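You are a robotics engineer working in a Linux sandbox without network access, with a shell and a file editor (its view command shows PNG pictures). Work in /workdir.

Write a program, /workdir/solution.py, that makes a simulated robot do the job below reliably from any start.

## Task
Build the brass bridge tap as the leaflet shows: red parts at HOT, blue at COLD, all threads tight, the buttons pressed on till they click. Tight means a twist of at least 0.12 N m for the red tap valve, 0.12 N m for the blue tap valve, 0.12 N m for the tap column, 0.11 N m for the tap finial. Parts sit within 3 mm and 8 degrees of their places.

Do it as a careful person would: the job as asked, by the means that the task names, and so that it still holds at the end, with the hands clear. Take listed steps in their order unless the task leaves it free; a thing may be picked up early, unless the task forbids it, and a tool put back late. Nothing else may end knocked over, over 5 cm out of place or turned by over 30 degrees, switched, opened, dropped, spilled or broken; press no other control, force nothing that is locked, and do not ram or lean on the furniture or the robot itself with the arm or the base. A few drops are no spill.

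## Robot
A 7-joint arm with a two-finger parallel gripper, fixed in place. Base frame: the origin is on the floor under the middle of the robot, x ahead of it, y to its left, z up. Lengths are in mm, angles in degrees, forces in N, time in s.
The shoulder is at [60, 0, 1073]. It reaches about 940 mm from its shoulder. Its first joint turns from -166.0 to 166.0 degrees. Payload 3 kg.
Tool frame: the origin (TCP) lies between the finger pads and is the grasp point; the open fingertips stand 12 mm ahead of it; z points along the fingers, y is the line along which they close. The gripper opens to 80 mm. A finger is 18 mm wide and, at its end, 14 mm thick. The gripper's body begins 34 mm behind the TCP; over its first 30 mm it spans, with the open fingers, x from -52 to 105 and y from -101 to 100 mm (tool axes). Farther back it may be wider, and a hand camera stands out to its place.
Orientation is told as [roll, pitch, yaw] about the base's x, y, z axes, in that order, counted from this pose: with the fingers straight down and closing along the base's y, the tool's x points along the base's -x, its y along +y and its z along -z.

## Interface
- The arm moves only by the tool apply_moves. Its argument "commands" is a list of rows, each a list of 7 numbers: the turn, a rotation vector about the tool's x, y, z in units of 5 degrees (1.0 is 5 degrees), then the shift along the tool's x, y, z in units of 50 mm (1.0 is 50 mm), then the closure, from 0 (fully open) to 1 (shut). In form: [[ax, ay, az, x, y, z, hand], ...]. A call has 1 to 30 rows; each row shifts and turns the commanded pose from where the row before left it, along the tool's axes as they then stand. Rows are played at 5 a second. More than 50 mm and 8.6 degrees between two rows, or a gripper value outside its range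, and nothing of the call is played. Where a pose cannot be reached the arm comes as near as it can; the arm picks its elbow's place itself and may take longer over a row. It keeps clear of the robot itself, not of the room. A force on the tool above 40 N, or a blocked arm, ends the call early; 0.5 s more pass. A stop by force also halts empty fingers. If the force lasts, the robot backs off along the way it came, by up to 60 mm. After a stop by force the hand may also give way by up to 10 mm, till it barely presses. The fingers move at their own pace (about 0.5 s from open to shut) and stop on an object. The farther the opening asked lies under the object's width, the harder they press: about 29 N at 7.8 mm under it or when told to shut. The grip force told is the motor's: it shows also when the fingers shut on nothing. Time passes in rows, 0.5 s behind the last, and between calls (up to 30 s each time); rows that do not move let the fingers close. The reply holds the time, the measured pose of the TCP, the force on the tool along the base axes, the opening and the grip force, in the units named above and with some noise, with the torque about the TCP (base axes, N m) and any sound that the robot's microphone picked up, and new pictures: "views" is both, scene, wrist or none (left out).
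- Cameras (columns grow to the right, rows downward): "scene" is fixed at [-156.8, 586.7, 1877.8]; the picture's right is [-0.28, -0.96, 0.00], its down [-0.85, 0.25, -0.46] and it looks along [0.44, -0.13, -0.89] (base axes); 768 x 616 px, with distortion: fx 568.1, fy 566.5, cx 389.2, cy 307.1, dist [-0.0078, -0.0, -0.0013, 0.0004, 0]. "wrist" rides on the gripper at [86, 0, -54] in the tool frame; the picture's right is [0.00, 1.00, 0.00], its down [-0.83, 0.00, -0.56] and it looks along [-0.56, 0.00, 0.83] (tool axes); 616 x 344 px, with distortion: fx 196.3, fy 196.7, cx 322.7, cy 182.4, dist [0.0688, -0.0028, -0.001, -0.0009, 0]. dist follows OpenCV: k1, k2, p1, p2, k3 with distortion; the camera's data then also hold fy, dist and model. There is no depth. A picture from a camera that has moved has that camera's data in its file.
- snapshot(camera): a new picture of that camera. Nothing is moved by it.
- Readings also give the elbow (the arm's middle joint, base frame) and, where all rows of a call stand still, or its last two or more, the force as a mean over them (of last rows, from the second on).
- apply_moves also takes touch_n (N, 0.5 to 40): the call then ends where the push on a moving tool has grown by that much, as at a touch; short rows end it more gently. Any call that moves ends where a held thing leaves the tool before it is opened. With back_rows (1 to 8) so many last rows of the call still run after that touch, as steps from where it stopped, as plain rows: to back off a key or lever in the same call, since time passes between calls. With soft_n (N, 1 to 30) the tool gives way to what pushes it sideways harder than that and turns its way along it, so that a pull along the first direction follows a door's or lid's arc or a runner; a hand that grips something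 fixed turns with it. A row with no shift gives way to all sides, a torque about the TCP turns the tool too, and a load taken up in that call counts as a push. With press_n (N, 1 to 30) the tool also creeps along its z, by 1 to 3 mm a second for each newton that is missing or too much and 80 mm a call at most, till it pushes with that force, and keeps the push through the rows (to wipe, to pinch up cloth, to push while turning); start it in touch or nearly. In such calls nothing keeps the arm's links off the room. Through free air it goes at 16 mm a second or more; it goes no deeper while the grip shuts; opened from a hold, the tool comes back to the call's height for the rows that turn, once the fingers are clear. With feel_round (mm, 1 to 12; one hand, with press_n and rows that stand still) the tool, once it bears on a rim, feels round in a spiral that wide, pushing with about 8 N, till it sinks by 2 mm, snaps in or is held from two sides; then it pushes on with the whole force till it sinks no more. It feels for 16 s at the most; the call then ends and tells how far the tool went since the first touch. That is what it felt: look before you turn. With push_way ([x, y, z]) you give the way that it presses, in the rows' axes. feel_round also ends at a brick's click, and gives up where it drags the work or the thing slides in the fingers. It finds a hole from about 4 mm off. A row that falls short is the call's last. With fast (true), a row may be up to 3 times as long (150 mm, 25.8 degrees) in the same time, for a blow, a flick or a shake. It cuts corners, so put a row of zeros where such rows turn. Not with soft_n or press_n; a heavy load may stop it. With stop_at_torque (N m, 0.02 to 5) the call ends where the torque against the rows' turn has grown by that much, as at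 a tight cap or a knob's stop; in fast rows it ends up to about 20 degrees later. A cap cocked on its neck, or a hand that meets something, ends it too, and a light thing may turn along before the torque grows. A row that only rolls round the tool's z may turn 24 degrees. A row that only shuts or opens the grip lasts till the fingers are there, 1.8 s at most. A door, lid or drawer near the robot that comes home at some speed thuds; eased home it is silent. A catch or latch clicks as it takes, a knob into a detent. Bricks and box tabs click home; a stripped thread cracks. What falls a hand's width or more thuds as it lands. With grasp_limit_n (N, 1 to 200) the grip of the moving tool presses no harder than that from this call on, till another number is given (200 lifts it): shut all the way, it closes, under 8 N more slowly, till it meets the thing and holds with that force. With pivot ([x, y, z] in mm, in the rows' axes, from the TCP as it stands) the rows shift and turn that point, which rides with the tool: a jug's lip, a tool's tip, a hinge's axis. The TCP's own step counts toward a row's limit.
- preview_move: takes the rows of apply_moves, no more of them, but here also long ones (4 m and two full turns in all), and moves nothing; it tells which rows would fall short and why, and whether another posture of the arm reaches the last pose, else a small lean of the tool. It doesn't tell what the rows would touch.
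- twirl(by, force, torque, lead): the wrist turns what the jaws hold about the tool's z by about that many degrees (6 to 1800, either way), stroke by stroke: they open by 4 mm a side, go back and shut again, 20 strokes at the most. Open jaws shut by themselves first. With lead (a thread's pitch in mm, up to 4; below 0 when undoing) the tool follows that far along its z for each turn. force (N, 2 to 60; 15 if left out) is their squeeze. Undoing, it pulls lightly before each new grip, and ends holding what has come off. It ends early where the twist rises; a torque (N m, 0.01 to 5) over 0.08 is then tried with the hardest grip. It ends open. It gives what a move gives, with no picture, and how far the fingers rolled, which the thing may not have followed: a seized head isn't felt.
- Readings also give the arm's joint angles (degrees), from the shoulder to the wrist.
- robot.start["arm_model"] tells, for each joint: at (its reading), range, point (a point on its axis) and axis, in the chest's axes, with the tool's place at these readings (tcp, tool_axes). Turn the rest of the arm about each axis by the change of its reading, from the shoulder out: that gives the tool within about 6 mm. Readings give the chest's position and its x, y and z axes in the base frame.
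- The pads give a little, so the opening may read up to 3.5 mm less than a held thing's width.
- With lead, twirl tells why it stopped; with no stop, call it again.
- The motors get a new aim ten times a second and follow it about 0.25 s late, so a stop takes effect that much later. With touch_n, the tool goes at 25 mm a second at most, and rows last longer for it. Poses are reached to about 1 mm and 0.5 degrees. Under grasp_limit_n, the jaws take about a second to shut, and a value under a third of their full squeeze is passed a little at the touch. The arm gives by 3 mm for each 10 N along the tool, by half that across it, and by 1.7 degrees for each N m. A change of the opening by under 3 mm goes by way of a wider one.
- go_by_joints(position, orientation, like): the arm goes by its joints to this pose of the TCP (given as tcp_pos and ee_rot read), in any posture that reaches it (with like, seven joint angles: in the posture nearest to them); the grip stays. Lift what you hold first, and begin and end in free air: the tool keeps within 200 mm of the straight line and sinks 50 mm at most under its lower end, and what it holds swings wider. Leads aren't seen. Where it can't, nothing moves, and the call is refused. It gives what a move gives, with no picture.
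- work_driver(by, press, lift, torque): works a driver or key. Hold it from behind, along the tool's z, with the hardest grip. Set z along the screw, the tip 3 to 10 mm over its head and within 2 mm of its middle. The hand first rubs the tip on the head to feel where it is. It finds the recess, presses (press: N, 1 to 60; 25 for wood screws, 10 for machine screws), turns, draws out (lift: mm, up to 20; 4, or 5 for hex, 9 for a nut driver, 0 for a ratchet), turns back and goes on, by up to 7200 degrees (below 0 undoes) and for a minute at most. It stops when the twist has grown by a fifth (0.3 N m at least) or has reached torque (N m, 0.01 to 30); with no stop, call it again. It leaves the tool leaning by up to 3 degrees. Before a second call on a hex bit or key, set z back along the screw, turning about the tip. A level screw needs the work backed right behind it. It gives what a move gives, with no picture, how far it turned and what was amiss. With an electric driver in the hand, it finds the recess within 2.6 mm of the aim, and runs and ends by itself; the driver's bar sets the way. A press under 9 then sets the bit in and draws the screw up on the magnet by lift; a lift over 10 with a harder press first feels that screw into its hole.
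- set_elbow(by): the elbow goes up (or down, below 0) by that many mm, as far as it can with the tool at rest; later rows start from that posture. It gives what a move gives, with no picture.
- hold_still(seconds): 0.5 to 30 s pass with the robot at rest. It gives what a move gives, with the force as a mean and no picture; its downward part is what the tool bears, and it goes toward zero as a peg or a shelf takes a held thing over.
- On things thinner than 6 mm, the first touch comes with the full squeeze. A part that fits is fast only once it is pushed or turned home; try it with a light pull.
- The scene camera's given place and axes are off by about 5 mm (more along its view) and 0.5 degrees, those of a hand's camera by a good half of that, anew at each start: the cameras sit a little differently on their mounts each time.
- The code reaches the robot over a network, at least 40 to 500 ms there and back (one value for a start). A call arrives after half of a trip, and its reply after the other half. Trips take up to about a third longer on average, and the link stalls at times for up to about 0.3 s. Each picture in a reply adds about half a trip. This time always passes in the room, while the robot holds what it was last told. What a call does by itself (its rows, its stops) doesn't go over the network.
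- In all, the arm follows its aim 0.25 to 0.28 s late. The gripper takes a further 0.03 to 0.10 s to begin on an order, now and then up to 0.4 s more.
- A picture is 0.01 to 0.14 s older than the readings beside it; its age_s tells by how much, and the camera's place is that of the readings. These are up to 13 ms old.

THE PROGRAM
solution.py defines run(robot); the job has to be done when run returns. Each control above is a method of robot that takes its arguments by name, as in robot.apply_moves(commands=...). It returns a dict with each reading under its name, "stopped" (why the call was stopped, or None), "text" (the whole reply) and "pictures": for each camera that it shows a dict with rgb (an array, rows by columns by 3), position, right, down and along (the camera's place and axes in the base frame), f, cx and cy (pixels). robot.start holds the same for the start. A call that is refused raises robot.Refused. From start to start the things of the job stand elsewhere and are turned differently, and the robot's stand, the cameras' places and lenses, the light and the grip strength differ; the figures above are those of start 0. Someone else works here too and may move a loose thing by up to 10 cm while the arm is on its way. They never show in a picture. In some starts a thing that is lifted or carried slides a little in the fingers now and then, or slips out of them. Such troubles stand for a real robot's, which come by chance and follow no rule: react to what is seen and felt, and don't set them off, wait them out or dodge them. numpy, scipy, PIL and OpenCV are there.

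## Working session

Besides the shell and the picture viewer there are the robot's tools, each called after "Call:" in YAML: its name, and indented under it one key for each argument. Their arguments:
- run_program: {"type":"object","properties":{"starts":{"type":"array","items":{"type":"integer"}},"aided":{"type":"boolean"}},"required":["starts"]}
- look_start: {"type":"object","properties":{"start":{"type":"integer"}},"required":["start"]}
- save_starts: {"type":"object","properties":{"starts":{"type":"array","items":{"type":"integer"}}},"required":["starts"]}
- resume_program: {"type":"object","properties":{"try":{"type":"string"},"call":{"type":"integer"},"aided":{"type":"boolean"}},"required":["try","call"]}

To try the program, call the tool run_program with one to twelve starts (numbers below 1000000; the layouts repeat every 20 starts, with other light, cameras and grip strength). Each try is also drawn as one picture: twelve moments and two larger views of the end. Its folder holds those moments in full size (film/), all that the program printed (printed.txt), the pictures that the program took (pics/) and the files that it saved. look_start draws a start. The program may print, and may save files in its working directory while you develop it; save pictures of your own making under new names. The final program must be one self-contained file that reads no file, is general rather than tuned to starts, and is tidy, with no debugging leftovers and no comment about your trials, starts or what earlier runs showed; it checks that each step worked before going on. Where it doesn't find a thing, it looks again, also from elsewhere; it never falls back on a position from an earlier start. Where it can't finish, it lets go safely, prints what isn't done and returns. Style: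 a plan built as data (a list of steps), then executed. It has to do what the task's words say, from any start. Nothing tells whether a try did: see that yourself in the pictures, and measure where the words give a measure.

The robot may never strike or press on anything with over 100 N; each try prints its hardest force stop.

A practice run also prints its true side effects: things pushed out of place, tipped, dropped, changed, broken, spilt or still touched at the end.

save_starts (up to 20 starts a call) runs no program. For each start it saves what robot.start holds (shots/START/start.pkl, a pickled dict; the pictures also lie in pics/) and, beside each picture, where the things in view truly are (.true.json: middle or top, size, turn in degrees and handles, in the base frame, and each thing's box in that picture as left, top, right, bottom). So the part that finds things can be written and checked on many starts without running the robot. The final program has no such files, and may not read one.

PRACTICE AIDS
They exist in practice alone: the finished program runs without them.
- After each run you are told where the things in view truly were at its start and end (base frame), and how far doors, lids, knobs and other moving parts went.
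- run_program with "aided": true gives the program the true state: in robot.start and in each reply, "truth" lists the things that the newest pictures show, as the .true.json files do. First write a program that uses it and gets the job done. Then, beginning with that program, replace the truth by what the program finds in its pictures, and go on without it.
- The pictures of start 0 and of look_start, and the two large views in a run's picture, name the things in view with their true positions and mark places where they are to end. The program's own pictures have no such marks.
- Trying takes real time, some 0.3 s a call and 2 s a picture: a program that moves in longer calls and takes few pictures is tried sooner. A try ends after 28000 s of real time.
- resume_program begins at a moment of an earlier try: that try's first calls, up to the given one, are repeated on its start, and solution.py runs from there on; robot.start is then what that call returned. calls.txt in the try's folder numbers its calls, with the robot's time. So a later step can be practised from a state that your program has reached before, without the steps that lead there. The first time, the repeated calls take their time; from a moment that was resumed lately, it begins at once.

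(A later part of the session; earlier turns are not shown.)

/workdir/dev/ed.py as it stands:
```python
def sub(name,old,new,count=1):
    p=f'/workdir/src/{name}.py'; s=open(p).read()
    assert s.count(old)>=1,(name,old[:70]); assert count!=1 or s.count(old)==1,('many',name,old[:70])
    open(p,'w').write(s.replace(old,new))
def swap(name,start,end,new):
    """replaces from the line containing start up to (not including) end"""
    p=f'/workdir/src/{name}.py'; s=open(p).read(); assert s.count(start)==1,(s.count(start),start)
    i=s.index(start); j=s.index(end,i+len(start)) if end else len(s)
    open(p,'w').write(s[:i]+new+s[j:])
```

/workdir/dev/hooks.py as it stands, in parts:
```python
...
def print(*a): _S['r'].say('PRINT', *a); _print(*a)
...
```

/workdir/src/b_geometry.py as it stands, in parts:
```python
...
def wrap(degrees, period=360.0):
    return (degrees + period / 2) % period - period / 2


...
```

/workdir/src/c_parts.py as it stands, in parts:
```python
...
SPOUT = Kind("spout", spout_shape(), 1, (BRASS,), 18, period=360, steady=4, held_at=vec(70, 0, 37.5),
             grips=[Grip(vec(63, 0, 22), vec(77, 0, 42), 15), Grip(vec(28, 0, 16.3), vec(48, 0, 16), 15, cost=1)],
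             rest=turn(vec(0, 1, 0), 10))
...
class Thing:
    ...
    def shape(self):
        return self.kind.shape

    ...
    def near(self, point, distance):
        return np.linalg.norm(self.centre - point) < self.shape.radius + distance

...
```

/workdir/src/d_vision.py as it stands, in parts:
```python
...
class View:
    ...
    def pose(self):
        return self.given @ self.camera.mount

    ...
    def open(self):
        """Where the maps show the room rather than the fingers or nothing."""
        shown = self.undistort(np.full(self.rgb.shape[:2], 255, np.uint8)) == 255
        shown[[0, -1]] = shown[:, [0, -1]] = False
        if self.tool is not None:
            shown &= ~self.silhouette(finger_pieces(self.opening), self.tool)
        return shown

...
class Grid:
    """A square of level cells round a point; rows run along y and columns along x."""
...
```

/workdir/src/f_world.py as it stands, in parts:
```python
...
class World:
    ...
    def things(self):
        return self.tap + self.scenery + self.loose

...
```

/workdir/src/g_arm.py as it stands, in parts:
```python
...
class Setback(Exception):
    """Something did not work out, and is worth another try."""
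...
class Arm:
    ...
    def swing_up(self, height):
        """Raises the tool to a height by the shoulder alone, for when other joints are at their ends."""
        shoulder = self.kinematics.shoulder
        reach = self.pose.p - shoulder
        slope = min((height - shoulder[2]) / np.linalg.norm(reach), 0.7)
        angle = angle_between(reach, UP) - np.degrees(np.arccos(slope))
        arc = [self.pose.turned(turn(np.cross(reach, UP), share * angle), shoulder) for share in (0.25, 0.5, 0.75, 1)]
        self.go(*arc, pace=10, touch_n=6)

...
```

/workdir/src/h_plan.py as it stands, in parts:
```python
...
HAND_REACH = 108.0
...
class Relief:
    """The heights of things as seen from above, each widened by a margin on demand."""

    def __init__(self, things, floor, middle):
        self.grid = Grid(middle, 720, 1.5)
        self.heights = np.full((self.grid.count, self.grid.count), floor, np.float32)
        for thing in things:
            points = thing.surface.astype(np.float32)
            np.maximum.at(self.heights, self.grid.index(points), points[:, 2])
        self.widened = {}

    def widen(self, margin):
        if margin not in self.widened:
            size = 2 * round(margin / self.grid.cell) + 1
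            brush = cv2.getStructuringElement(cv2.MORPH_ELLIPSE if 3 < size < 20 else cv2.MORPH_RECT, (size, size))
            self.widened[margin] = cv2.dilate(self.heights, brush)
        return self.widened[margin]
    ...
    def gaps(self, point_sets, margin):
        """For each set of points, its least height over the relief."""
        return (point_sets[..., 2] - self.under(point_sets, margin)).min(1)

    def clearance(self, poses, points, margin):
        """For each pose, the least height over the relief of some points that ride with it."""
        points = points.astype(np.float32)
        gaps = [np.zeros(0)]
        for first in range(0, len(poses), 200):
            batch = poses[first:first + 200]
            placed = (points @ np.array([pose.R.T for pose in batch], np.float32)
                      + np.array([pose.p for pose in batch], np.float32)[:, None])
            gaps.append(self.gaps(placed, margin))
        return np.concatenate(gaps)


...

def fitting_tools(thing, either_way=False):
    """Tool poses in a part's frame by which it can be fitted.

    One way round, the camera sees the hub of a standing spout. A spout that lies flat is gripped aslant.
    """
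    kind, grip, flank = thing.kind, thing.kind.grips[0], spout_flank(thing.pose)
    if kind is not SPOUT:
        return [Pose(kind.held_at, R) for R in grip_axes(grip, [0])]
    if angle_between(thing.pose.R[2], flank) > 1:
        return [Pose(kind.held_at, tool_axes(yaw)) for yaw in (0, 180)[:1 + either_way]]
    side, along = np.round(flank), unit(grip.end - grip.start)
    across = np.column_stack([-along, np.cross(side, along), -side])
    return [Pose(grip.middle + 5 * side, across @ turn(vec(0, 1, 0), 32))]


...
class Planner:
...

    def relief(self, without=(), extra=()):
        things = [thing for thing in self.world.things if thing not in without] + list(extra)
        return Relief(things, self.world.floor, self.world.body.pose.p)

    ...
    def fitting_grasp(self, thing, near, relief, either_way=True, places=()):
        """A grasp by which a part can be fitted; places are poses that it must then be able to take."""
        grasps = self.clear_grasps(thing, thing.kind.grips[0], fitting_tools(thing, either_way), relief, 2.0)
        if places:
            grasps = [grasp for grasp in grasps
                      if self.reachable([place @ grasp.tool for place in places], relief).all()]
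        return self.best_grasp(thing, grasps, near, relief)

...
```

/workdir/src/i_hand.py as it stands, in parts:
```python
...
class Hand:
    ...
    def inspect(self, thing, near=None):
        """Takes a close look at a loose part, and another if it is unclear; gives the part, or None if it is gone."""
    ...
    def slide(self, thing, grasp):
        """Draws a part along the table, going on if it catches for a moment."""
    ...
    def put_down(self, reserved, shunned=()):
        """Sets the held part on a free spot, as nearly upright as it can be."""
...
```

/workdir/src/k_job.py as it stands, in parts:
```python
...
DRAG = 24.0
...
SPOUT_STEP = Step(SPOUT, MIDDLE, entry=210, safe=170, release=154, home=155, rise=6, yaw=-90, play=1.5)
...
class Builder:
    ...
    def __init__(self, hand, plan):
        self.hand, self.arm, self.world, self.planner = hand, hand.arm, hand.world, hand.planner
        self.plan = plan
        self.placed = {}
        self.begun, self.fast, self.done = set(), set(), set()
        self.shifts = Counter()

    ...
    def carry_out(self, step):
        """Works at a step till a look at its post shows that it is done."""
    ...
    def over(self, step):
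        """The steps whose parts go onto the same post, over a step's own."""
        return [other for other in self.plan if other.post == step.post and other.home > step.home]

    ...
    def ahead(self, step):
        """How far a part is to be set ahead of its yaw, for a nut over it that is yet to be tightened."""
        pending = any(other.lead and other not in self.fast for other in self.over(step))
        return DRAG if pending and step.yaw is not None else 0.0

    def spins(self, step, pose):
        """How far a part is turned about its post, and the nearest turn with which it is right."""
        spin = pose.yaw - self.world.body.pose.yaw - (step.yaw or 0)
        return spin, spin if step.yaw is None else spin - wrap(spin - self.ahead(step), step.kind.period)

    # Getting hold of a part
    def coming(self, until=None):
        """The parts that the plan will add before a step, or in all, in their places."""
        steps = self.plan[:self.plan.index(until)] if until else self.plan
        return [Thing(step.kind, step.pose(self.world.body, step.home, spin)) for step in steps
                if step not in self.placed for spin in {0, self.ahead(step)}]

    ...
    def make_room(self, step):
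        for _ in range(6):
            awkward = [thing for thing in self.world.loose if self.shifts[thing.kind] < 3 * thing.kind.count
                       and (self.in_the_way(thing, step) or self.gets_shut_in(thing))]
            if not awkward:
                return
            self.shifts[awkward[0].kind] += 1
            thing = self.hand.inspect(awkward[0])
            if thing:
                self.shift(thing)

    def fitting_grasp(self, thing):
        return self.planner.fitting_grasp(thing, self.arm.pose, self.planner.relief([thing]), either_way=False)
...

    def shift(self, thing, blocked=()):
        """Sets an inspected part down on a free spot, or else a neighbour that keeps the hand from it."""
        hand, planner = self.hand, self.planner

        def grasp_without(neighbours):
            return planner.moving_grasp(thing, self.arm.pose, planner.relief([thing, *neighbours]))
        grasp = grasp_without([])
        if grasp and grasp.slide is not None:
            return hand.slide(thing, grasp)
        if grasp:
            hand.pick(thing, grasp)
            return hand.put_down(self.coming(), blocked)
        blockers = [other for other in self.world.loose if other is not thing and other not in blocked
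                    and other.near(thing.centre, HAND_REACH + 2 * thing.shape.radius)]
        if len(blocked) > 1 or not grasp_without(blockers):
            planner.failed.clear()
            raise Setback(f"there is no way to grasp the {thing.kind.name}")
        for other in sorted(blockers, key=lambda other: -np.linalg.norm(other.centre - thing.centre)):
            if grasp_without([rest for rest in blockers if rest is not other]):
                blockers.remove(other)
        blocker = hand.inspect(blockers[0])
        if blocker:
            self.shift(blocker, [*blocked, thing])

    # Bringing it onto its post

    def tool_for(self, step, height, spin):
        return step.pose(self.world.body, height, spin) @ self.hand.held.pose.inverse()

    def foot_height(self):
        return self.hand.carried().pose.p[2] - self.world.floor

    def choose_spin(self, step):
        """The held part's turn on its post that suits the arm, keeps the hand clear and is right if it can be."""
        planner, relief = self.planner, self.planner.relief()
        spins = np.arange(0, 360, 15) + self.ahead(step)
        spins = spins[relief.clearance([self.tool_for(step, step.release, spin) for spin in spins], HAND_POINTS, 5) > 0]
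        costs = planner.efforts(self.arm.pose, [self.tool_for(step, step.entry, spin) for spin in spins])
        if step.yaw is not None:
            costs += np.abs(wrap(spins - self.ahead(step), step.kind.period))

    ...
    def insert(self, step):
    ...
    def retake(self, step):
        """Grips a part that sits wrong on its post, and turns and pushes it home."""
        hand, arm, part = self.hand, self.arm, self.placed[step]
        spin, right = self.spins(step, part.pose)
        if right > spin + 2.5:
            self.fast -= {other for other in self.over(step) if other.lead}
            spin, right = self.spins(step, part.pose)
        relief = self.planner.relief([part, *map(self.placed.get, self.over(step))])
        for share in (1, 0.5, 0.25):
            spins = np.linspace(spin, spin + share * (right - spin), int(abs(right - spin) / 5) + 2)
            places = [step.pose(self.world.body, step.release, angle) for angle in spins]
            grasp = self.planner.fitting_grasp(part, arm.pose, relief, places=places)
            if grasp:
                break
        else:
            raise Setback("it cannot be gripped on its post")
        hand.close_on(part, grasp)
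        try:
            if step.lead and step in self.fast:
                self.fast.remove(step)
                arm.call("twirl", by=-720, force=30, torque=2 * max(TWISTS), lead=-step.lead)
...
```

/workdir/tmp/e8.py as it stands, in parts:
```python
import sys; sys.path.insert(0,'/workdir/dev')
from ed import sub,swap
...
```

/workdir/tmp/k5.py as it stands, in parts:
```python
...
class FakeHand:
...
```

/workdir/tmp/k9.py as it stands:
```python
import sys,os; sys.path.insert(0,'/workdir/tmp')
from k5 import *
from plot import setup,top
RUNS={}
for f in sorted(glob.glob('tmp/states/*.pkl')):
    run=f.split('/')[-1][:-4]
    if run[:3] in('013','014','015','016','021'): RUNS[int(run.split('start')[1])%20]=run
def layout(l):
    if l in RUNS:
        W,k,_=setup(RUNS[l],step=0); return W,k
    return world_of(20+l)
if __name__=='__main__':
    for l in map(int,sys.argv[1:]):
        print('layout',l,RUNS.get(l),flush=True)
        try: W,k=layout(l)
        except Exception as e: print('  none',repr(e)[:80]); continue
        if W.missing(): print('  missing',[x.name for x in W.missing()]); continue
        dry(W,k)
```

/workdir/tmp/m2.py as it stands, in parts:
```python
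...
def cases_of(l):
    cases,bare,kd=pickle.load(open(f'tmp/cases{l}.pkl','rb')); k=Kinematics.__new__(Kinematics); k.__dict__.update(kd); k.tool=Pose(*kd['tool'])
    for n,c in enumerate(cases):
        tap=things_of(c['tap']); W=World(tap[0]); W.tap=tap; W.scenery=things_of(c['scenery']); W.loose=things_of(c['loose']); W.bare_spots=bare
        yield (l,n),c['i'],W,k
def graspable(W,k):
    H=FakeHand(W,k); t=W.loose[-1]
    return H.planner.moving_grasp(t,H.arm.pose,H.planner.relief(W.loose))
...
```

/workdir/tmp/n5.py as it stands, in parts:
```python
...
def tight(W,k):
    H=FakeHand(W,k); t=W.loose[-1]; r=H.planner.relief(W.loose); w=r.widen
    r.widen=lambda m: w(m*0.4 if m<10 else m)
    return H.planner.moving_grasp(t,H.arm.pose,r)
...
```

```bash
cd /workdir; cat tmp/m2.py; ls -t tmp | head -30; python - <<'E'
import pickle,collections
R={}
for t in ('c0','c1'): R.update(pickle.load(open(f'tmp/res_{t}.pkl','rb')))
print(len(R), sum(not v[2] for v in R.values()))
print(list(R.items())[:3])
E
```

```text
# which dropped parts have no grasp
import sys,os,copy,io,contextlib; sys.path.insert(0,'/workdir/tmp')
from k9 import *
def cases_of(l):
    cases,bare,kd=pickle.load(open(f'tmp/cases{l}.pkl','rb')); k=Kinematics.__new__(Kinematics); k.__dict__.update(kd); k.tool=Pose(*kd['tool'])
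    for n,c in enumerate(cases):
        tap=things_of(c['tap']); W=World(tap[0]); W.tap=tap; W.scenery=things_of(c['scenery']); W.loose=things_of(c['loose']); W.bare_spots=bare
        yield (l,n),c['i'],W,k
def graspable(W,k):
    H=FakeHand(W,k); t=W.loose[-1]
    return H.planner.moving_grasp(t,H.arm.pose,H.planner.relief(W.loose))
if __name__=='__main__':
    tag=sys.argv[1]; out={}
    for l in map(int,sys.argv[2:]):
        for key,i,W,k in cases_of(l):
            t=W.loose[-1]; t0=time.time(); g=graspable(W,k)
            out[key]=(i,t.kind.name,bool(g),round(t.pose.tilt),W.body.pose.to_local(t.centre).round(),round(k.distance(t.centre)),time.time()-t0)
    pickle.dump(out,open(f'tmp/res_{tag}.pkl','wb'))
a.png
n6.py
n3_0.txt
n3_1.txt
n5.py
solution_028.py
n3.py
e8.py
n4.py
e7.py
n2.py
n1.py
e6.py
v.png
v6.py
e5.py
v5.py
v4.py
m1a.log
v_cov.png
m1b.log
v_sea.png
v2.py
e4.py
v3.py
v_fin.png
e3.py
v1.py
res_c0.pkl
res_c1.pkl
2280 145
[((0, 0), (0, 'seat', True, 180, array([ 27., -27.,  30.]), 712, 1.7012536525726318)), ((0, 1), (0, 'seat', True, 90, array([-116.,  -66.,    9.]), 661, 0.8838274478912354)), ((0, 2), (0, 'seat', True, 0, array([ -54., -237.,    6.]), 492, 0.04031229019165039))]
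```

```bash
cd /workdir; cat src/c_parts.py; cat src/j_survey.py
```

```text
# ---------------------------------------------------------------- the kit's shapes

POST_SPACING = 85.0
RIM_HEIGHT = 90.0
BASE_SIZE = (270.0, 110.0, 24.0)
LABEL_PLACES = {RED: vec(-85.5, -43, 24), BLUE: vec(85.5, -43, 24)}
BOARD_SIZE = (250.0, 200.0, 12.0)
PEG_PLACE = vec(-80, 70, 12)
BLOCK_SIZE = (150.0, 180.0, 18.0)
LEAFLET_WIDTH = 420.0
SPOUT_PATH = [(14, 16.9), (37, 16.2), (46, 15.6), (52, 16), (57, 17.7), (61.5, 21), (69.9, 31.9),
              (78.7, 45.1), (84, 52), (89, 56.2), (94, 58.2), (100, 59.3), (114.7, 60.7),
              (120.5, 60), (125.5, 57.8), (130, 54.2), (134, 49.3), (140.5, 37.8), (145, 28)]


def bridge_skins():
    cup = [(16.2, 58), (18.1, 68), (18.1, 90), (9.4, 90), (9.4, 70)]
    post = lathe([(26, 24), (26, 26), (14.8, 31.5), (12.5, 37), (13.4, 46)] + cup)
    return [(BRASS, post - (POST_SPACING, 0, 0)), (BRASS, post + (POST_SPACING, 0, 0)),
            (BRASS, lathe([(0, 45), (7.8, 46), (12.7, 50.5)] + cup)),
            (BRASS, tube([(-72, 56.5), (-13, 56.5)], 8.2)), (BRASS, tube([(13, 56.5), (72, 56.5)], 8.2))]


def body_shape():
    plate = [(WALNUT, slab(BASE_SIZE[0] - 1, BASE_SIZE[1] - 1, 0, BASE_SIZE[2] - 0.5))]
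    labels = [(colour, slab(50, 18, -0.4, 0) + place) for colour, place in LABEL_PLACES.items()]
    return Shape(bridge_skins() + plate + labels, voxel=1.2)


def seat_shape():
    return Shape([(WHITE, lathe([(6, 0), (8, 0), (9, 1), (9, 11), (8, 12), (4.6, 12), (4.6, 0), (6, 0)]))])


def valve_shape(colour):
    return Shape([(BRASS, lathe([(0, 0), (7.2, 0), (8.2, 1), (8.2, 9)])),
                  (BRASS, hex_prism([(8, 9), (11, 9), (11, 21), (8, 21)])),
                  (colour, lathe([(8.9, 21), (8.9, 26.8), (4.4, 26.8)])),
                  (BRASS, lathe([(4.4, 26.8), (4.4, 56.8), (3.6, 57.8), (0, 57.8)]))])


def cover_shape():
    return Shape([(BRASS, lathe([(16, 0), (17.4, 0), (18.1, 1.6), (17.4, 3), (17.4, 12), (17, 16),
                                 (15.7, 20), (13.3, 23.6), (10.6, 25.7), (10.6, 27.2), (4.5, 27.2),
                                 (4.5, 22), (14, 16), (14, 0), (16, 0)]))])


def handle_shape():
    arm = lathe([(3.8, 9), (3.4, 14), (3.7, 18), (5.3, 21), (6, 23.5), (5.3, 26), (3, 28), (0, 28.5)])
    hub = lathe([(4.9, 0), (10.8, 0), (10.8, 15.8), (4.9, 15.8), (4.9, 0)])
    return Shape([(BRASS, hub)] + [
        (BRASS, Pose((0, 0, 8), rot_z(90 * k) @ turn(vec(0, 1, 0), 90)).to_world(arm)) for k in range(4)])


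def button_shape(colour):
    return Shape([(colour, lathe([(0, 8), (4.6, 8), (4.6, 3)])),
                  (BRASS, lathe([(4.6, 3), (4.6, 0), (10.4, 0), (10.4, 0.2)])),
                  (SHADED_BRASS, lathe([(10.4, 0.2), (10.4, 4.2), (9.7, 4.2)])),
                  (colour, lathe([(10, 4.2), (10, 11), (9.2, 12.9), (7, 14.5), (3.7, 15.6), (0, 16)]))])


def column_shape():
    return Shape([(BRASS, lathe([(0, 0), (8, 0), (8, 8.8), (16.4, 8.8), (16.4, 12.2), (11.8, 16.4),
                                 (11.6, 29.7), (13.2, 33.1), (11.4, 37.9), (11.2, 54.1), (14.7, 57.9),
                                 (14.7, 63), (6.1, 63), (6.1, 117.5), (4, 118.3), (3.8, 128),
                                 (0, 128)]))], voxel=0.8)


def seal_shape():
    return Shape([(BLACK, lathe([(10, 0), (13.5, 0), (13.5, 8.4), (6.6, 8.4), (6.6, 0), (10, 0)]))])


def spout_shape():
    hub = lathe([(8, 0), (14.2, 0), (14.2, 2), (16.2, 9.2), (17.6, 18.2), (16.3, 26.8), (14.2, 34),
                 (14.2, 36.4), (8, 36.4), (7, 35.4), (7, 1), (8, 0)])
    nozzle = Pose((145.8, 0, 25), turn(vec(0, 1, 0), -22)).to_world(
        lathe([(0, 0), (9.6, 0), (9.6, 7.5), (7.5, 8.5)]))
    return Shape([(BRASS, hub), (BRASS, tube(SPOUT_PATH, 7.5)), (BRASS, nozzle)], voxel=0.9)


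def spout_flank(pose):
    """The spout's own direction that points up once it has fallen onto its lower side."""
    return unit(vec(-0.048, np.copysign(1, pose.R[2, 1]), -0.113))


def finial_shape():
    return Shape([(BRASS, lathe([(4, 9), (4, 0), (12.7, 0), (12.7, 10.6), (8.7, 14.7), (4.5, 18.9),
                                 (5, 21), (7.1, 24.3), (7.9, 27.4), (7.3, 29.7), (5.9, 31.8),
                                 (3.2, 34), (0, 35)]))])


def board_shape(length, width, height):
    return Shape([(WOOD, slab(length, width, 0, height))], voxel=2.0)


def leaflet_shape():
    """The leaning sheet and its foot, both behind its lower edge on the x axis."""
    sheet = slab(LEAFLET_WIDTH, 307, -2, 0) + (0, 153.5, 0)
    foot = slab(LEAFLET_WIDTH, 170, 0, 2, spacing=10) + (0, 88, 0)
    return Shape([(WHITE, sheet @ turn(vec(1, 0, 0), 60).T), (WHITE, foot)], voxel=3.0)


@dataclass
class Grip:
    """A band for the pads to close across.

    They need clear_width to get round it, and on it may close to slack under its width.
    The less sure their hold on it, the higher its cost.
    """
    start: np.ndarray
    end: np.ndarray
    width: float
    flats: tuple = ()
    clear_width: float = 0.0
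    slack: float = 4.5
    cost: float = 0.0

    @property
    def middle(self):
        return (self.start + self.end) / 2

    def covered(self, tool):
        """How many mm of the band lie between the pads."""
        x, _, z = tool.to_local(np.linspace(self.start, self.end, 24)).T
        return np.mean((np.abs(x) < 8) & (z > -8) & (z < 11.8)) * np.linalg.norm(self.end - self.start)


def band(bottom, top, width, **details):
    return Grip(bottom * UP, top * UP, width, **details)


@dataclass(eq=False)
class Kind:
    """What is known of a sort of thing.

    Its colours give it away in pictures, near its height anchor. It looks the same after a turn by
    period (0: by any turn), and also upside down if it flips. Let go, it rights itself from a
    tilt of up to steady, and a stubby one else lies with one of a few tilts. For fitting it is held
    by its first grip with the TCP at held_at.
    """
    name: str
    shape: Shape
    count: int = 1
    colours: tuple = (BRASS,)
    anchor: float = 0.0
    period: float = 0.0
    flips: bool = False
    steady: float = 0.0
    lies: tuple = ()
    held_at: np.ndarray = None
    grips: list = ()
    rest: np.ndarray = field(default_factory=lambda: np.eye(3))

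    @property
    def topples(self):
        return self.steady < 20


def valve_kind(name, colour):
    return Kind(name, valve_shape(colour), 1, (colour, BRASS), 24, period=60, steady=6, held_at=27.5 * UP,
                grips=[band(9, 21, 22, flats=range(0, 360, 60), clear_width=26), band(9, 21, 24, cost=1),
                       band(32, 52, 8.8, clear_width=16, cost=2)])


def button_kind(name, colour):
    return Kind(name, button_shape(colour), 1, (colour, BRASS), 10, steady=30, lies=(90,), held_at=15 * UP,
                grips=[band(0, 11, 21.4)])


SEAT = Kind("seat", seat_shape(), 2, (WHITE,), 6, flips=True, steady=30, lies=(90,), held_at=17 * UP,
            grips=[band(1, 11, 18)])
RED_VALVE, BLUE_VALVE = valve_kind("red valve", RED), valve_kind("blue valve", BLUE)
COVER = Kind("cover", cover_shape(), 2, (BRASS,), 13, steady=35, lies=(92, 136), held_at=19.5 * UP,
             grips=[band(1, 16, 35)])
HANDLE = Kind("handle", handle_shape(), 2, (BRASS,), 8, period=90, flips=True, steady=45, held_at=15 * UP,
              grips=[band(3, 13, 27, flats=range(45, 360, 90), clear_width=44, slack=8)])
BUTTONS = RED_BUTTON, BLUE_BUTTON = button_kind("red button", RED), button_kind("blue button", BLUE)
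COLUMN = Kind("column", column_shape(), 1, (BRASS,), 30, steady=3, held_at=99 * UP,
              grips=[band(88, 110, 12.2), band(68, 88, 12.2, cost=1), band(39, 53, 23, cost=2)])
SEAL = Kind("seal", seal_shape(), 2, (BLACK,), 4.3, flips=True, steady=45, held_at=14.5 * UP,
            grips=[band(0, 8.6, 27.6)])
SPOUT = Kind("spout", spout_shape(), 1, (BRASS,), 18, period=360, steady=4, held_at=vec(70, 0, 37.5),
             grips=[Grip(vec(63, 0, 22), vec(77, 0, 42), 15), Grip(vec(28, 0, 16.3), vec(48, 0, 16), 15, cost=1)],
             rest=turn(vec(0, 1, 0), 10))
SPOUT_HUB = band(28, 36.4, 32, flats=(-20, 0, 20, 160, 180, 200))
FINIAL = Kind("finial", finial_shape(), 1, (BRASS,), 10, steady=28, lies=(105,), held_at=15 * UP,
              grips=[band(0, 10.6, 25.4)])
PARTS = [SEAT, RED_VALVE, BLUE_VALVE, COVER, HANDLE, RED_BUTTON, BLUE_BUTTON, COLUMN, SEAL, SPOUT, FINIAL]

BODY = Kind("body", body_shape(), period=360)
BRIDGE = Shape(bridge_skins(), voxel=1.2)
LEAFLET = Kind("leaflet", leaflet_shape(), period=360)
BOARD = Kind("parts board", board_shape(*BOARD_SIZE), period=180)
BLOCK = Kind("parts block", board_shape(*BLOCK_SIZE), period=180)
PEG = Kind("peg", Shape([(WOOD, lathe([(6, 0), (6, 28), (0, 28)]))]))


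@dataclass(eq=False)
class Thing:
    kind: Kind
    pose: Pose
    clarity: float = 0.5

    @property
    def shape(self):
        return self.kind.shape

    @property
    def centre(self):
        return self.pose.to_world(self.shape.centre)

    @property
    def surface(self):
        return self.pose.to_world(self.shape.points)

    @property
    def stands(self):
        return abs(wrap(self.pose.tilt, 180)) < 3

    def rested(self, top, height):
        """The same thing with one of its own directions turned up, and its lowest point at a height."""
        pose = self.pose.turned(swing(self.pose.R @ top, UP), self.centre)
        return Thing(self.kind, pose.moved((height - pose.to_world(self.shape.hull)[:, 2].min()) * UP))

    def near(self, point, distance):
        return np.linalg.norm(self.centre - point) < self.shape.radius + distance

    def hides(self, points, eye):
        return self.shape.blocks(self.pose.to_local(points), self.pose.to_local(eye))
# ---------------------------------------------------------------- the first look round

USUAL_TABLE_HEIGHT = 900.0


def spot_tap(arm):
    """The body's rough place from the fixed camera, with the arm drawn aside if it hides it."""
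    kinematics = arm.kinematics
    grid = Grid(kinematics.shoulder, 900, 5.0)
    sightings = []
    for bearing in (0, 45, -45):
        sightings.append(spot_body([arm.overview()], grid, USUAL_TABLE_HEIGHT))
        if sightings[-1][0] > 0.22:
            break
        aside = kinematics.shoulder + 330 * level(bearing) + 200 * UP
        arm.go(Pose(aside, kinematics.facing(aside, 0)))
    return Thing(BODY, max(sightings, key=lambda sighting: sighting[0])[1])


def locate_tap(world, views):
    """The body's pose to a few mm, from the sweep's pictures."""
    body = world.body
    grid = Grid(body.pose.p, 300, 4.0)
    sightings = [spot_body(views, grid, world.floor + rise) for rise in range(-60, 61, 20)]
    pose = face_labels(max(sightings, key=lambda sighting: sighting[0])[1], views)
    body.pose = Witnesses(views, pose.at(60), most=7).climb(BODY.shape, pose, -np.inf, 1.6, 9, UPRIGHT)[1]
    fit_edges([body], views, SLIDE_AND_SPIN, (5, 4, 3, 3))


def feel_height(hand):
    """Sets the body's height by touching the middle post with the shut fingers."""
    arm, body = hand.arm, hand.world.body
    poses = [Pose(body.pose.at(RIM_HEIGHT + FINGERTIP + 28), tool_axes(body.pose.yaw + side)) for side in (-90, 90)]
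    poses = cheapest_first(poses, hand.planner.efforts(arm.pose, poses))
    above = hand.planner.first_reachable(poses, lambda pose: [pose], hand.planner.relief()) or poses[0]
    hand.travel(above, width=0.0)
    if arm.go(above.moved(-45 * UP), pace=3, touch_n=3):
        raise Setback("the tap body was not under the fingers")
    arm.play([], rest=6, press_n=3)
    body.pose = Pose((*body.pose.p[:2], arm.pose.p[2] - FINGERTIP - RIM_HEIGHT), body.pose.R)
    arm.go(above, pace=15)


def circle_tap(hand):
    """Close pictures of the body from four sides."""
    kinematics, planner = hand.arm.kinematics, hand.planner
    place, relief = hand.world.body.pose.at(RIM_HEIGHT), planner.relief()
    poses = []
    for twist in (170, 90, 0, -80):
        axes = [kinematics.facing(place, twist, outward) for outward in (0, 10, 20, 30)]
        options = [Pose(place - R @ (CAMERA_PLACE + distance * unit(vec(-0.4, 0, 0.9))), R)
                   for distance in (195, 230, 270) for R in axes]
        options = [pose for pose in planner.in_free_air(options, relief) if pose.p[2] > place[2] + 75]
        poses.append(planner.first_reachable(options, lambda pose: [pose], relief))
    return [hand.look_from(pose, within=np.inf) for pose in poses if pose]


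def calibrate(world, camera, far_views, near_views):
    """Fits the body and the camera's mount together; tells how well they then match the pictures."""
    fit_edges([world.body], far_views, SLIDE_AND_SPIN, (5, 4, 3, 3))
    fit_edges([world.body], far_views, SLIDE_AND_SPIN, (4, 3, 3), camera=camera)
    reaches = [6, 5, 4, 4] + [3] * 6 + [2] * 6 + [1.5] * 4
    return fit_edges([world.body], far_views + near_views, SLIDE_AND_SPIN, reaches, camera=camera)


def survey(arm):
    """Finds the tap, trues up the hand camera on it and maps the table; gives the hand for that world."""
    arm.camera = Camera()
    world = World(spot_tap(arm))
    hand = Hand(arm, world)
    arm.go(arm.pose.moved(max(world.floor + 285 - arm.pose.p[2], 0) * UP))
    views = hand.sweep()
    arm.camera.wood = wood_colour(views)
    locate_tap(world, views)
    world.find_scenery(views, arm.kinematics.shoulder)
    close_views = circle_tap(hand)
    fit_edges([world.body], close_views, SLIDE_AND_SPIN, (6, 4, 3))
    feel_height(hand)
    for view in views:
        view.forget()
    world.usual_match = calibrate(world, arm.camera, views, close_views)
    if world.usual_match < 0.2:
        raise Setback("the pictures of the tap body do not agree")
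    views += close_views
    world.find_scenery(views, arm.kinematics.shoulder)
    world.find_parts(views, world.body.pose.p, TABLE_REACH)
    world.find_peg(views)
    world.find_bare_spots(views)
    hand.check_oddities(views, world.body.pose.p, TABLE_REACH)
    return hand


def first_look(arm):
    """Surveys the table, again if that goes wrong; gives the hand for the job, or None."""
    for _ in range(3):
        try:
            return survey(arm)
        except Setback as setback:
            print(f"first look: {setback}")
            arm.go(arm.pose.moved(max(USUAL_TABLE_HEIGHT + 300 - arm.pose.p[2], 0) * UP), pace=20)
    return None
```

```bash
cd /workdir; (OMP_NUM_THREADS=1 timeout 550 python tmp/n5.py 0 > tmp/n5_0.txt 2>&1 &  OMP_NUM_THREADS=1 timeout 550 python tmp/n5.py 1 > tmp/n5_1.txt 2>&1; wait); cat tmp/n5_0.txt tmp/n5_1.txt | grep -v ') [0-9]* .* True [A-Za-z]*$' | sed 's/^([0-9, ]*) //' | sort -n | sed 's/  */ /g'
```

```text
0 seat [ 71. -95. 6.] 732 False True
0 seat [-146. -2. 6.] 772 False True
0 seat [-16. 23. 33.] 713 False onplate
0 seat [-37. 20. 33.] 721 False onplate
Counter({(False, 'onplate'): 24, (False, False): 13, (True, True): 12, (True, 'onplate'): 10, (False, True): 9})
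Counter({(False, 'onplate'): 34, (False, False): 15, (False, True): 11, (True, 'onplate'): 10, (True, True): 6, (True, False): 1})
1 seat [ 35. -19. 30.] 619 False onplate
1 seat [ 42. -16. 33.] 580 False onplate
1 seat [ 52. -18. 33.] 613 False onplate
1 seat [-23. 20. 33.] 627 False onplate
1 seat [-98. 36. 33.] 762 False onplate
1 seat [35. 20. 30.] 567 False onplate
1 seat [66. 83. 6.] 660 False False
2 red valve [ 41. -23. 35.] 609 False onplate
2 red valve [-42. 38. 35.] 739 False onplate
2 red valve [-42. -25. 35.] 687 False onplate
2 red valve [232. 336. 11.] 928 False False
3 blue valve [-355. 217. 11.] 952 False False
3 blue valve [-60. 26. 35.] 725 False onplate
4 cover [23. 35. 41.] 702 False onplate
5 cover [-41. 27. 41.] 598 False onplate
8 red button [ 22. -22. 34.] 716 False onplate
8 red button [ 29. -82. 8.] 712 False False
8 red button [ 39. -94. 8.] 725 False False
8 red button [-69. -36. 32.] 661 False onplate
8 red button [-77. 70. 8.] 583 False False
8 red button [113. -68. 10.] 714 False True
9 blue button [-27. -21. 34.] 606 False onplate
9 blue button [-31. 22. 34.] 645 False onplate
9 blue button [-39. 55. 32.] 784 False onplate
9 blue button [-59. -23. 32.] 656 False onplate
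9 blue button [-87. 43. 32.] 666 False onplate
10 column [ -3. -36. 39.] 619 False onplate
10 column [ -6. -36. 39.] 620 False onplate
10 column [14. 32. 39.] 631 False onplate
10 column [29. 33. 39.] 716 False onplate
11 seal [ 2. 71. 4.] 655 False True
11 seal [ 29. -23. 37.] 716 False onplate
11 seal [ 38. 122. 4.] 763 False False
11 seal [ 51. 144. 13.] 824 False False
11 seal [ 90. 117. 4.] 756 False True
11 seal [-24. 25. 37.] 756 False onplate
11 seal [-36. 165. 4.] 707 False False
11 seal [-38. 160. 4.] 738 False False
11 seal [-97. 32. 37.] 696 False onplate
11 seal [121. 168. 4.] 778 False True
11 seal [53. 89. 4.] 768 False False
12 spout [ 73. 153. 13.] 708 False False
12 spout [-10. 138. 24.] 724 False True
12 spout [-20. 99. 13.] 703 False False
12 spout [-92. -36. 37.] 593 False onplate
12 spout [113. -38. 37.] 526 False onplate
12 spout [114. -20. 37.] 590 False onplate
12 spout [41. 47. 48.] 479 False onplate
12 spout [80. 53. 37.] 732 False onplate
12 spout [85. 37. 48.] 618 False onplate
12 spout [94. 65. 24.] 697 False True
13 seal [ 37. -129. 4.] 557 False True
13 seal [ 11. -55. 28.] 563 False onplate
13 seal [ 13. -32. 28.] 568 False onplate
13 seal [ 23. -76. 13.] 460 False False
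13 seal [ 31. -25. 28.] 646 False onplate
13 seal [ 39. -39. 37.] 702 False onplate
13 seal [ 44. -91. 4.] 508 False False
13 seal [ 52. -38. 28.] 707 False onplate
13 seal [ 6. 78. 4.] 696 False False
13 seal [ 74. -83. 4.] 556 False False
13 seal [ 9. 41. 28.] 726 False onplate
13 seal [ 91. -68. 13.] 540 False False
13 seal [-20. 30. 28.] 650 False onplate
13 seal [-29. -75. 4.] 553 False True
13 seal [-53. -27. 28.] 575 False onplate
13 seal [-57. -32. 28.] 598 False onplate
13 seal [116. -82. 4.] 482 False True
13 seal [122. 157. 4.] 747 False False
13 seal [26. 26. 28.] 626 False onplate
13 seal [29. 44. 28.] 686 False onplate
13 seal [61. 94. 4.] 734 False False
13 seal [67. 85. 4.] 726 False False
14 finial [ -17. -137. 10.] 701 False False
14 finial [ -2. -82. 18.] 464 False True
14 finial [ -7. -76. 10.] 585 False True
14 finial [ -8. -51. 34.] 587 False onplate
14 finial [ 23. -89. 10.] 540 False False
14 finial [ 28. -55. 34.] 635 False onplate
14 finial [ 47. -55. 34.] 586 False onplate
14 finial [ 60. -43. 42.] 587 False onplate
14 finial [ 66. -71. 10.] 518 False False
14 finial [ 90. -37. 34.] 641 False onplate
14 finial [-12. -69. 10.] 504 False True
14 finial [-13. 166. 10.] 701 False False
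14 finial [-15. -76. 10.] 550 False True
14 finial [-17. -86. 10.] 489 False True
14 finial [-31. 76. 10.] 653 False True
14 finial [-35. 146. 10.] 797 False False
14 finial [-52. 70. 18.] 723 False False
14 finial [-52. -26. 34.] 556 False onplate
14 finial [-58. -46. 34.] 604 False onplate
14 finial [-61. 90. 10.] 608 False False
14 finial [-63. -31. 34.] 651 False onplate
14 finial [-72. 55. 34.] 755 False onplate
14 finial [101. 163. 10.] 765 False True
14 finial [114. -32. 34.] 532 False onplate
14 finial [15. 74. 10.] 632 False True
14 finial [22. 41. 34.] 683 False onplate
14 finial [28. 25. 42.] 555 False onplate
14 finial [30. 27. 42.] 663 False onplate
14 finial [38. 78. 10.] 673 False True
```

```bash
cd /workdir; cat tmp/k9.py; cat > tmp/n7.py <<'E'
import sys,collections; sys.path.insert(0,'/workdir/tmp')
from n5 import *
pick=[k for k,v in R.items() if not v[2] and v[0]>=13 and k[0]%2==int(sys.argv[1])]
tot=collections.Counter()
for l in sorted({k[0] for k in pick}):
    for key,i,W,k in cases_of(l):
        if key not in pick or tight(W,k): continue
        sp=[t for t in W.tap if t.kind is SPOUT][0]; p0=sp.pose; out=[]
        W.tap.remove(sp); off='N' if graspable(W,k) else 't' if tight(W,k) else '-'; W.tap.append(sp)
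        if off!='-':
          for a in (-120,-90,-60,-30,60,90,120):
            sp.pose=p0; H=FakeHand(W,k)
            places=[SPOUT_STEP.pose(W.body,154,x) for x in np.linspace(24,a,12)]
            can=H.planner.fitting_grasp(sp,H.arm.pose,H.planner.relief([sp]),places=places)
            sp.pose=SPOUT_STEP.pose(W.body,155,a)
            out.append(('N' if graspable(W,k) else 't' if tight(W,k) else '-')+('' if can else '!'))
        tot[off,any(o in('N','t') for o in out)]+=1
        print(i,W.loose[-1].kind.name,R[key][4],R[key][5],off,' '.join(out),flush=True)
print(tot)
E
(OMP_NUM_THREADS=1 timeout 550 python tmp/n7.py 0 > tmp/n7_0.txt 2>&1 &  OMP_NUM_THREADS=1 timeout 550 python tmp/n7.py 1 > tmp/n7_1.txt 2>&1; wait); cat tmp/n7_0.txt tmp/n7_1.txt | sort -n | sed 's/  */ /g'
```

```text
import sys,os; sys.path.insert(0,'/workdir/tmp')
from k5 import *
from plot import setup,top
RUNS={}
for f in sorted(glob.glob('tmp/states/*.pkl')):
    run=f.split('/')[-1][:-4]
    if run[:3] in('013','014','015','016','021'): RUNS[int(run.split('start')[1])%20]=run
def layout(l):
    if l in RUNS:
        W,k,_=setup(RUNS[l],step=0); return W,k
    return world_of(20+l)
if __name__=='__main__':
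    for l in map(int,sys.argv[1:]):
        print('layout',l,RUNS.get(l),flush=True)
        try: W,k=layout(l)
        except Exception as e: print('  none',repr(e)[:80]); continue
        if W.missing(): print('  missing',[x.name for x in W.missing()]); continue
        dry(W,k)
Counter({('-', False): 13, ('N', True): 12})
Counter({('N', True): 13, ('-', False): 10, ('t', True): 3})
13 seal [ 37. -129. 4.] 557 N N N N N N N N
13 seal [ 11. -55. 28.] 563 N N N N - N N N
13 seal [ 13. -32. 28.] 568 N N N - - - N N
13 seal [ 23. -76. 13.] 460 N N N N - N N N
13 seal [ 31. -25. 28.] 646 t t t t - - t t
13 seal [ 39. -39. 37.] 702 N N! N N N - N N!
13 seal [ 44. -91. 4.] 508 N N N N N N N N
13 seal [ 52. -38. 28.] 707 N N! N - - - N N!
13 seal [ 6. 78. 4.] 696 - 
13 seal [ 74. -83. 4.] 556 N N N N N t N N
13 seal [ 9. 41. 28.] 726 - 
13 seal [ 91. -68. 13.] 540 N N N N N - N N
13 seal [-20. 30. 28.] 650 - 
13 seal [-29. -75. 4.] 553 N N N t - N N N
13 seal [-53. -27. 28.] 575 - 
13 seal [-57. -32. 28.] 598 N N N - - - t N
13 seal [116. -82. 4.] 482 N N N N N - N N
13 seal [122. 157. 4.] 747 - 
13 seal [26. 26. 28.] 626 - 
13 seal [29. 44. 28.] 686 - 
13 seal [61. 94. 4.] 734 t t t t t - - -
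13 seal [67. 85. 4.] 726 - 
14 finial [ -17. -137. 10.] 701 - 
14 finial [ -2. -82. 18.] 464 N N N N - N N N
14 finial [ -7. -76. 10.] 585 N N N N - N N N
14 finial [ -8. -51. 34.] 587 N N N N - N N N
14 finial [ 23. -89. 10.] 540 N N N N - N N N
14 finial [ 28. -55. 34.] 635 N N - - - - - t
14 finial [ 47. -55. 34.] 586 N N N N N N N N
14 finial [ 60. -43. 42.] 587 N N N N - - N N
14 finial [ 66. -71. 10.] 518 N N N N t t N N
14 finial [ 90. -37. 34.] 641 - 
14 finial [-12. -69. 10.] 504 N N N t - N N N
14 finial [-13. 166. 10.] 701 - 
14 finial [-15. -76. 10.] 550 N N N N - N N N
14 finial [-17. -86. 10.] 489 N N N N - N N N
14 finial [-31. 76. 10.] 653 - 
14 finial [-35. 146. 10.] 797 - 
14 finial [-52. 70. 18.] 723 - 
14 finial [-52. -26. 34.] 556 - 
14 finial [-58. -46. 34.] 604 N N N - - t N N
14 finial [-61. 90. 10.] 608 - 
14 finial [-63. -31. 34.] 651 N N N - - N N N
14 finial [-72. 55. 34.] 755 - 
14 finial [101. 163. 10.] 765 - 
14 finial [114. -32. 34.] 532 t t t t t - - t
14 finial [15. 74. 10.] 632 - 
14 finial [22. 41. 34.] 683 - 
14 finial [28. 25. 42.] 555 - 
14 finial [30. 27. 42.] 663 - 
14 finial [38. 78. 10.] 673 - 
```

```bash
cd /workdir; cat tmp/n6.py; OMP_NUM_THREADS=1 python tmp/n6.py 2>&1 | cut -c1-400 | tail -40; cat dev/tr.sh; ls runs | tail -15
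```

```text
import glob,re,collections
H=collections.defaultdict(list)
for f in sorted(glob.glob('runs/02[1-7]*/trace.txt')+glob.glob('runs/01[5-6]*/trace.txt')):
    L=open(f).read().split('\n'); s=-1
    for i,l in enumerate(L):
        if '========' in l: s=int(l.split('========')[1].split()[0])
        if '< lower' in l and s in (2,3,10,14):
            ok=l.split()[3]; foot=float(re.search(r'foot=([\d.]+)',l)[1])-(210 if s==14 else 90); felt='feel_' in L[i-1]
            H[{2:'valve',3:'valve',10:'column',14:'finial'}[s],ok,felt].append(round(foot,1))
            if felt: print(f[5:17],s,ok,round(foot,1),re.sub(r'.*mean force: \[[^]]*\]|.*g=[\d.]+','',L[i-1])[:230])
for k in sorted(H): print(k,len(H[k]),sorted(collections.Counter(H[k]).items()))
021_start75/ 14 True -0.6  the tool went since the first touch: [0.1, 0.2, 0.0] stopped in row 10: it sank and bears again, or is held from two sides; the commanded pose is now the measured one
022_start50/ 14 True 0.0  the tool went since the first touch: [0.0, 0.1, 0.0] stopped in row 10: it sank and bears again, or is held from two sides; the commanded pose is now the measured one
022_start60/ 14 True -0.5  the tool went since the first touch: [-0.2, -0.1, 0.0] stopped in row 10: it sank and bears again, or is held from two sides; the commanded pose is now the measured one
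025_start31/ 3 True -0.7  the tool went since the first touch: [-0.1, -0.1, -0.1] stopped in row 10: it sank and bears again, or is held from two sides; the commanded pose is now the measured one
025_start34/ 14 True -0.1  the tool went since the first touch: [0.3, 0.4, 0.1] stopped in row 10: it sank and bears again, or is held from two sides; the commanded pose is now the measured one
027_start80/ 14 True -0.6  the tool went since the first touch: [-0.2, -0.3, 0.0] stopped in row 10: it sank and bears again, or is held from two sides; the commanded pose is now the measured one
027_start84/ 14 True 0.3  the tool went since the first touch: [-0.1, -0.1, 0.0] stopped in row 10: it sank and bears again, or is held from two sides; the commanded pose is now the measured one
027_start97/ 14 True -0.5  the tool went since the first touch: [0.0, 0.1, 0.0] stopped in row 10: it sank and bears again, or is held from two sides; the commanded pose is now the measured one
('column', 'False', False) 2 [(-0.6, 1), (-0.4, 1)]
('column', 'True', False) 51 [(-3.4, 1), (-3.1, 1), (-2.9, 3), (-2.7, 1), (-2.6, 2), (-2.5, 5), (-2.4, 1), (-2.3, 6), (-2.2, 1), (-2.1, 3), (-2.0, 4), (-1.9, 3), (-1.8, 3), (-1.7, 5), (-1.6, 4), (-1.5, 1), (-1.4, 2), (-1.3, 1), (-1.1, 2), (-1.0, 1), (-0.8, 1)]
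('finial', 'False', False) 15 [(-8.8, 1), (-8.2, 1), (-0.7, 1), (-0.6, 1), (-0.5, 3), (-0.4, 3), (-0.3, 2), (-0.2, 1), (-0.1, 1), (1.1, 1)]
('finial', 'True', False) 33 [(-9.9, 1), (-2.0, 2), (-1.6, 2), (-1.3, 5), (-1.1, 6), (-1.0, 4), (-0.9, 8), (-0.8, 3), (-0.7, 2)]
('finial', 'True', True) 7 [(-0.6, 2), (-0.5, 2), (-0.1, 1), (0.0, 1), (0.3, 1)]
('valve', 'False', False) 3 [(-0.6, 1), (-0.4, 1), (-0.3, 1)]
('valve', 'True', False) 111 [(-3.9, 2), (-3.8, 1), (-3.4, 1), (-3.3, 1), (-3.2, 2), (-3.1, 2), (-3.0, 1), (-2.9, 7), (-2.8, 5), (-2.7, 6), (-2.6, 2), (-2.5, 3), (-2.4, 4), (-2.3, 11), (-2.2, 6), (-2.1, 10), (-2.0, 9), (-1.9, 8), (-1.8, 7), (-1.7, 6), (-1.6, 4), (-1.5, 5), (-1.4, 3), (-1.3, 1), (-1.2, 1), (-1.1, 1), (-1.0, 1), (-0.8, 1)]
('valve', 'True', True) 1 [(-0.7, 1)]
#!/bin/bash
# trace summary: tr.sh run [from-step] [to-step] [width]
awk -v a="${2:--1}" -v b="${3:-99}" 'BEGIN{s=-1} /========/{s=$5} s>=a && s<=b' $1/trace.txt | grep -E "^#|twirl|stopped|heard|reach|press" | sed 's/the force on the tool changed by as much as was asked.*got/TOUCH/; s/apply_ comma/n/; s/; the commanded pose is now the measured one//; s/ cpu=0\.[0-9]$//; s/ r=\[[^]]*\]//; s/mean force: \[[^]]*\]//' | cut -c1-${4:-220}
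027_start95
027_start97
027_start98
028_start120
028_start121
028_start122
028_start123
028_start124
028_start125
028_start126
028_start127
028_start128
028_start129
028_start130
028_start131
```

```bash
cd /workdir; cat > tmp/e9.py <<'E'
import sys; sys.path.insert(0,'/workdir/dev')
from ed import *
sub('h_plan','''    """The heights of things as seen from above, each widened by a margin on demand."""

    def __init__(self, things, floor, middle):
        self.grid = Grid(middle, 720, 1.5)
''','''    """The heights of things as seen from above, each widened by a margin on demand.

    The margins for clearances are scaled by caution.
    """

    def __init__(self, things, floor, middle, caution=1.0):
        self.grid, self.caution = Grid(middle, 720, 1.5), caution
''')
sub('h_plan','gaps.append(self.gaps(placed, margin))','gaps.append(self.gaps(placed, margin * self.caution))')
sub('h_plan','''    def relief(self, without=(), extra=()):''','''    def relief(self, without=(), extra=(), caution=1.0):''')
sub('h_plan','return Relief(things, self.world.floor, self.world.body.pose.p)','return Relief(things, self.world.floor, self.world.body.pose.p, caution)')
sub('k_job','''        self.placed = {}
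''','''        self.placed, self.swung_aside = {}, {}
''')
sub('k_job','''        return spin, spin if step.yaw is None else spin - wrap(spin - self.ahead(step), step.kind.period)
''','''        wanted = self.swung_aside.get(step, self.ahead(step))
        return spin, spin if step.yaw is None else spin - wrap(spin - wanted, step.kind.period)
''')
sub('k_job','if step not in self.placed for spin in {0, self.ahead(step)}]','if step not in self.placed or step in self.swung_aside for spin in {0, self.ahead(step)}]')
sub('k_job','''            thing = self.hand.inspect(awkward[0])
            if thing:
                self.shift(thing)

''','''            self.clear_away(awkward[0])

''')
sub('k_job','''either_way=False)

''','''either_way=False)

    def moving_grasp(self, thing, caution, without=(), extra=()):
        return self.planner.moving_grasp(thing, self.arm.pose, self.planner.relief([thing, *without], extra, caution))

    def turning_grasp(self, step, spins):
        """A grasp on a placed part by which it can be taken through some turns about its post."""
        part = self.placed[step]
        relief = self.planner.relief([part, *map(self.placed.get, self.over(step))])
        places = [step.pose(self.world.body, step.release, spin) for spin in spins]
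        return self.planner.fitting_grasp(part, self.arm.pose, relief, places=places)

''')
swap('k_job','    def shift(self, thing, blocked=()):','    # Bringing it onto its post','''    def shift(self, thing, blocked=()):
        """Sets an inspected part down on a free spot, or else moves what keeps the hand from it.

        Only where neither can be done does the hand venture closer to other things.
        """
        for caution in (1.0, 0.4):
            grasp = self.moving_grasp(thing, caution)
            if grasp and grasp.slide is not None:
                return self.hand.slide(thing, grasp)
            if grasp:
                self.hand.pick(thing, grasp)
                return self.hand.put_down(self.coming(), blocked)
            blocker = self.find_blocker(thing, caution, blocked)
            if blocker:
                return self.clear_away(blocker, [*blocked, thing])
            spin = self.find_swing(thing, caution)
            if spin:
                return self.clear_under_spout(thing, spin)
        self.planner.failed.clear()
        raise Setback(f"there is no way to grasp the {thing.kind.name}")

    def clear_away(self, thing, blocked=()):
        thing = self.hand.inspect(thing)
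        if thing:
            self.shift(thing, blocked)

    def find_blocker(self, thing, caution, blocked):
        """A loose neighbour that has to go for a part to be grasped, or None."""
        blockers = [other for other in self.world.loose if other is not thing and other not in blocked
                    and other.near(thing.centre, HAND_REACH + 2 * thing.shape.radius)]
        if len(blocked) > 1 or not blockers or not self.moving_grasp(thing, caution, blockers):
            return None
        for other in sorted(blockers, key=lambda other: -np.linalg.norm(other.centre - thing.centre)):
            if self.moving_grasp(thing, caution, [rest for rest in blockers if rest is not other]):
                blockers.remove(other)
        return blockers[0]

    def find_swing(self, thing, caution):
        """A turn of the spout, while no nut holds it, that lets a part be grasped, or None."""
        spout = self.placed.get(SPOUT_STEP)
        if spout and self.ahead(SPOUT_STEP) and not self.swung_aside:
            for spin in (120, -90, 90, -60, -120):
                swung = Thing(SPOUT, SPOUT_STEP.pose(self.world.body, SPOUT_STEP.home, spin))
                if (self.turning_grasp(SPOUT_STEP, np.linspace(DRAG, spin, 25))
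                        and self.moving_grasp(thing, caution, [spout], [swung])):
                    return spin
        return None

    def clear_under_spout(self, thing, spin):
        """Swings the spout aside, clears away a part that lay under it, and swings it back."""
        self.swung_aside[SPOUT_STEP] = spin
        try:
            self.carry_out(SPOUT_STEP)
            self.clear_away(thing)
        finally:
            self.swung_aside.clear()
            self.carry_out(SPOUT_STEP)

''')
sub('k_job','''        relief = self.planner.relief([part, *map(self.placed.get, self.over(step))])
        for share''','''        for share''')
sub('k_job','''            places = [step.pose(self.world.body, step.release, angle) for angle in spins]
            grasp = self.planner.fitting_grasp(part, arm.pose, relief, places=places)
''','''            grasp = self.turning_grasp(step, spins)
''')
E
python tmp/e9.py && diff -r src_027 src | head -5; grep -n "twirl" runs/028_start125/calls.txt | head; cat runs/028_start125/printed.txt; n=$(grep -n twirl runs/028_start125/calls.txt | head -1 | cut -d: -f1); sed -n "$((n-22)),$((n+3))p" runs/028_start125/calls.txt | cut -c1-220; cat dev/logrobot.py
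```

```text
diff -r src_027/h_plan.py src/h_plan.py
34c34
<     """The heights of things as seen from above, each widened by a margin on demand."""
---
>     """The heights of things as seen from above, each widened by a margin on demand.
183:183 337.7 s twirl
184:184 339.8 s twirl
185:185 342.0 s twirl
186:186 344.2 s twirl
187:187 346.4 s twirl
188:188 348.6 s twirl
189:189 350.7 s twirl
247:247 503.4 s twirl
276:276 618.3 s twirl
433:433 924.8 s twirl
red valve at HOT: it does not get tight
handle at HOT: the handle slipped out of the fingers
The tap is built.
161 286.4 s apply_moves
162 286.6 s snapshot
163 289.5 s apply_moves
164 289.6 s snapshot
165 291.8 s apply_moves
166 291.9 s snapshot
167 293.6 s apply_moves
168 295.2 s apply_moves
169 296.7 s apply_moves
170 298.4 s apply_moves
171 299.5 s apply_moves
172 301.2 s apply_moves
173 306.7 s apply_moves
174 306.9 s snapshot
175 308.7 s apply_moves
176 310.1 s apply_moves
177 311.6 s apply_moves
178 312.8 s apply_moves
179 312.9 s snapshot
180 314.7 s apply_moves
181 315.8 s apply_moves
182 317.3 s apply_moves
183 337.7 s twirl
184 339.8 s twirl
185 342.0 s twirl
186 344.2 s twirl
import pickle, time, numpy as np
STD=('time','tcp_pos','ee_rot','force:','ft_torque','gripper_width','finger_force','joint angles','elbow','chest','joints allow','truth','stops so far')
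class Logged:
    """Practice only: writes every call to trace.txt and keeps the pictures."""
    def __init__(s,robot,keep=True):
        s.robot=robot; s.start=robot.start; s.Refused=robot.Refused; s.f=open('trace.txt','w',buffering=1); s.n=0; s.last=robot.start; s.truth={}
        s.pics=open('pics.pkl','wb') if keep else None; s.tag=''; s.t0=time.time(); s.seen=robot.start.get('truth')
    def say(s,*a): print('#',*a,file=s.f)
    def __getattr__(s,name):
        def call(**kw):
            r=getattr(s.robot,name)(**kw); s.n+=1
            if r.get('truth'): s.seen=r['truth']
            opts={k:(v if k!='commands' else len(v)) for k,v in kw.items()}
            if 'tcp_pos' in r:
                s.last=r; extra=[l for l in r['text'].split('\n') if not l.startswith(STD)]
                print(s.n,name[:6],*(f'{k[:5]}={v}' for k,v in opts.items()),f"t={r['time']} p={r['tcp_pos']} r={r['ee_rot']} F={r['force']} T={r['ft_torque']} w={r['gripper_width']} g={r['finger_force']}".replace(', ',','),*extra,file=s.f)
            else: print(s.n,name,opts,r['text'][:200] if name!='snapshot' else '',file=s.f)
            if s.pics and r.get('pictures'):
                pickle.dump(dict(n=s.n,tag=s.tag,pictures=r['pictures'],truth=r.get('truth'),reading={k:v for k,v in s.last.items() if k not in('pictures','truth')}),s.pics); s.pics.flush()
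            return r
        return call
def read_pics(path):
    out=[]
    with open(path+'/pics.pkl','rb') as f:
        while True:
            try: out.append(pickle.load(f))
            except EOFError: return out
def which(robot):
    import json
    here={t['name']:t['centre'] for t in robot.start.get('truth') or []}
    def same(i): return sum(here.get(t['name'])==t['centre'] for t in json.load(open(f'/workdir/shots/{i}/pics/000_scene.true.json'))['things'])
    return max(range(20),key=same) if here else None
```

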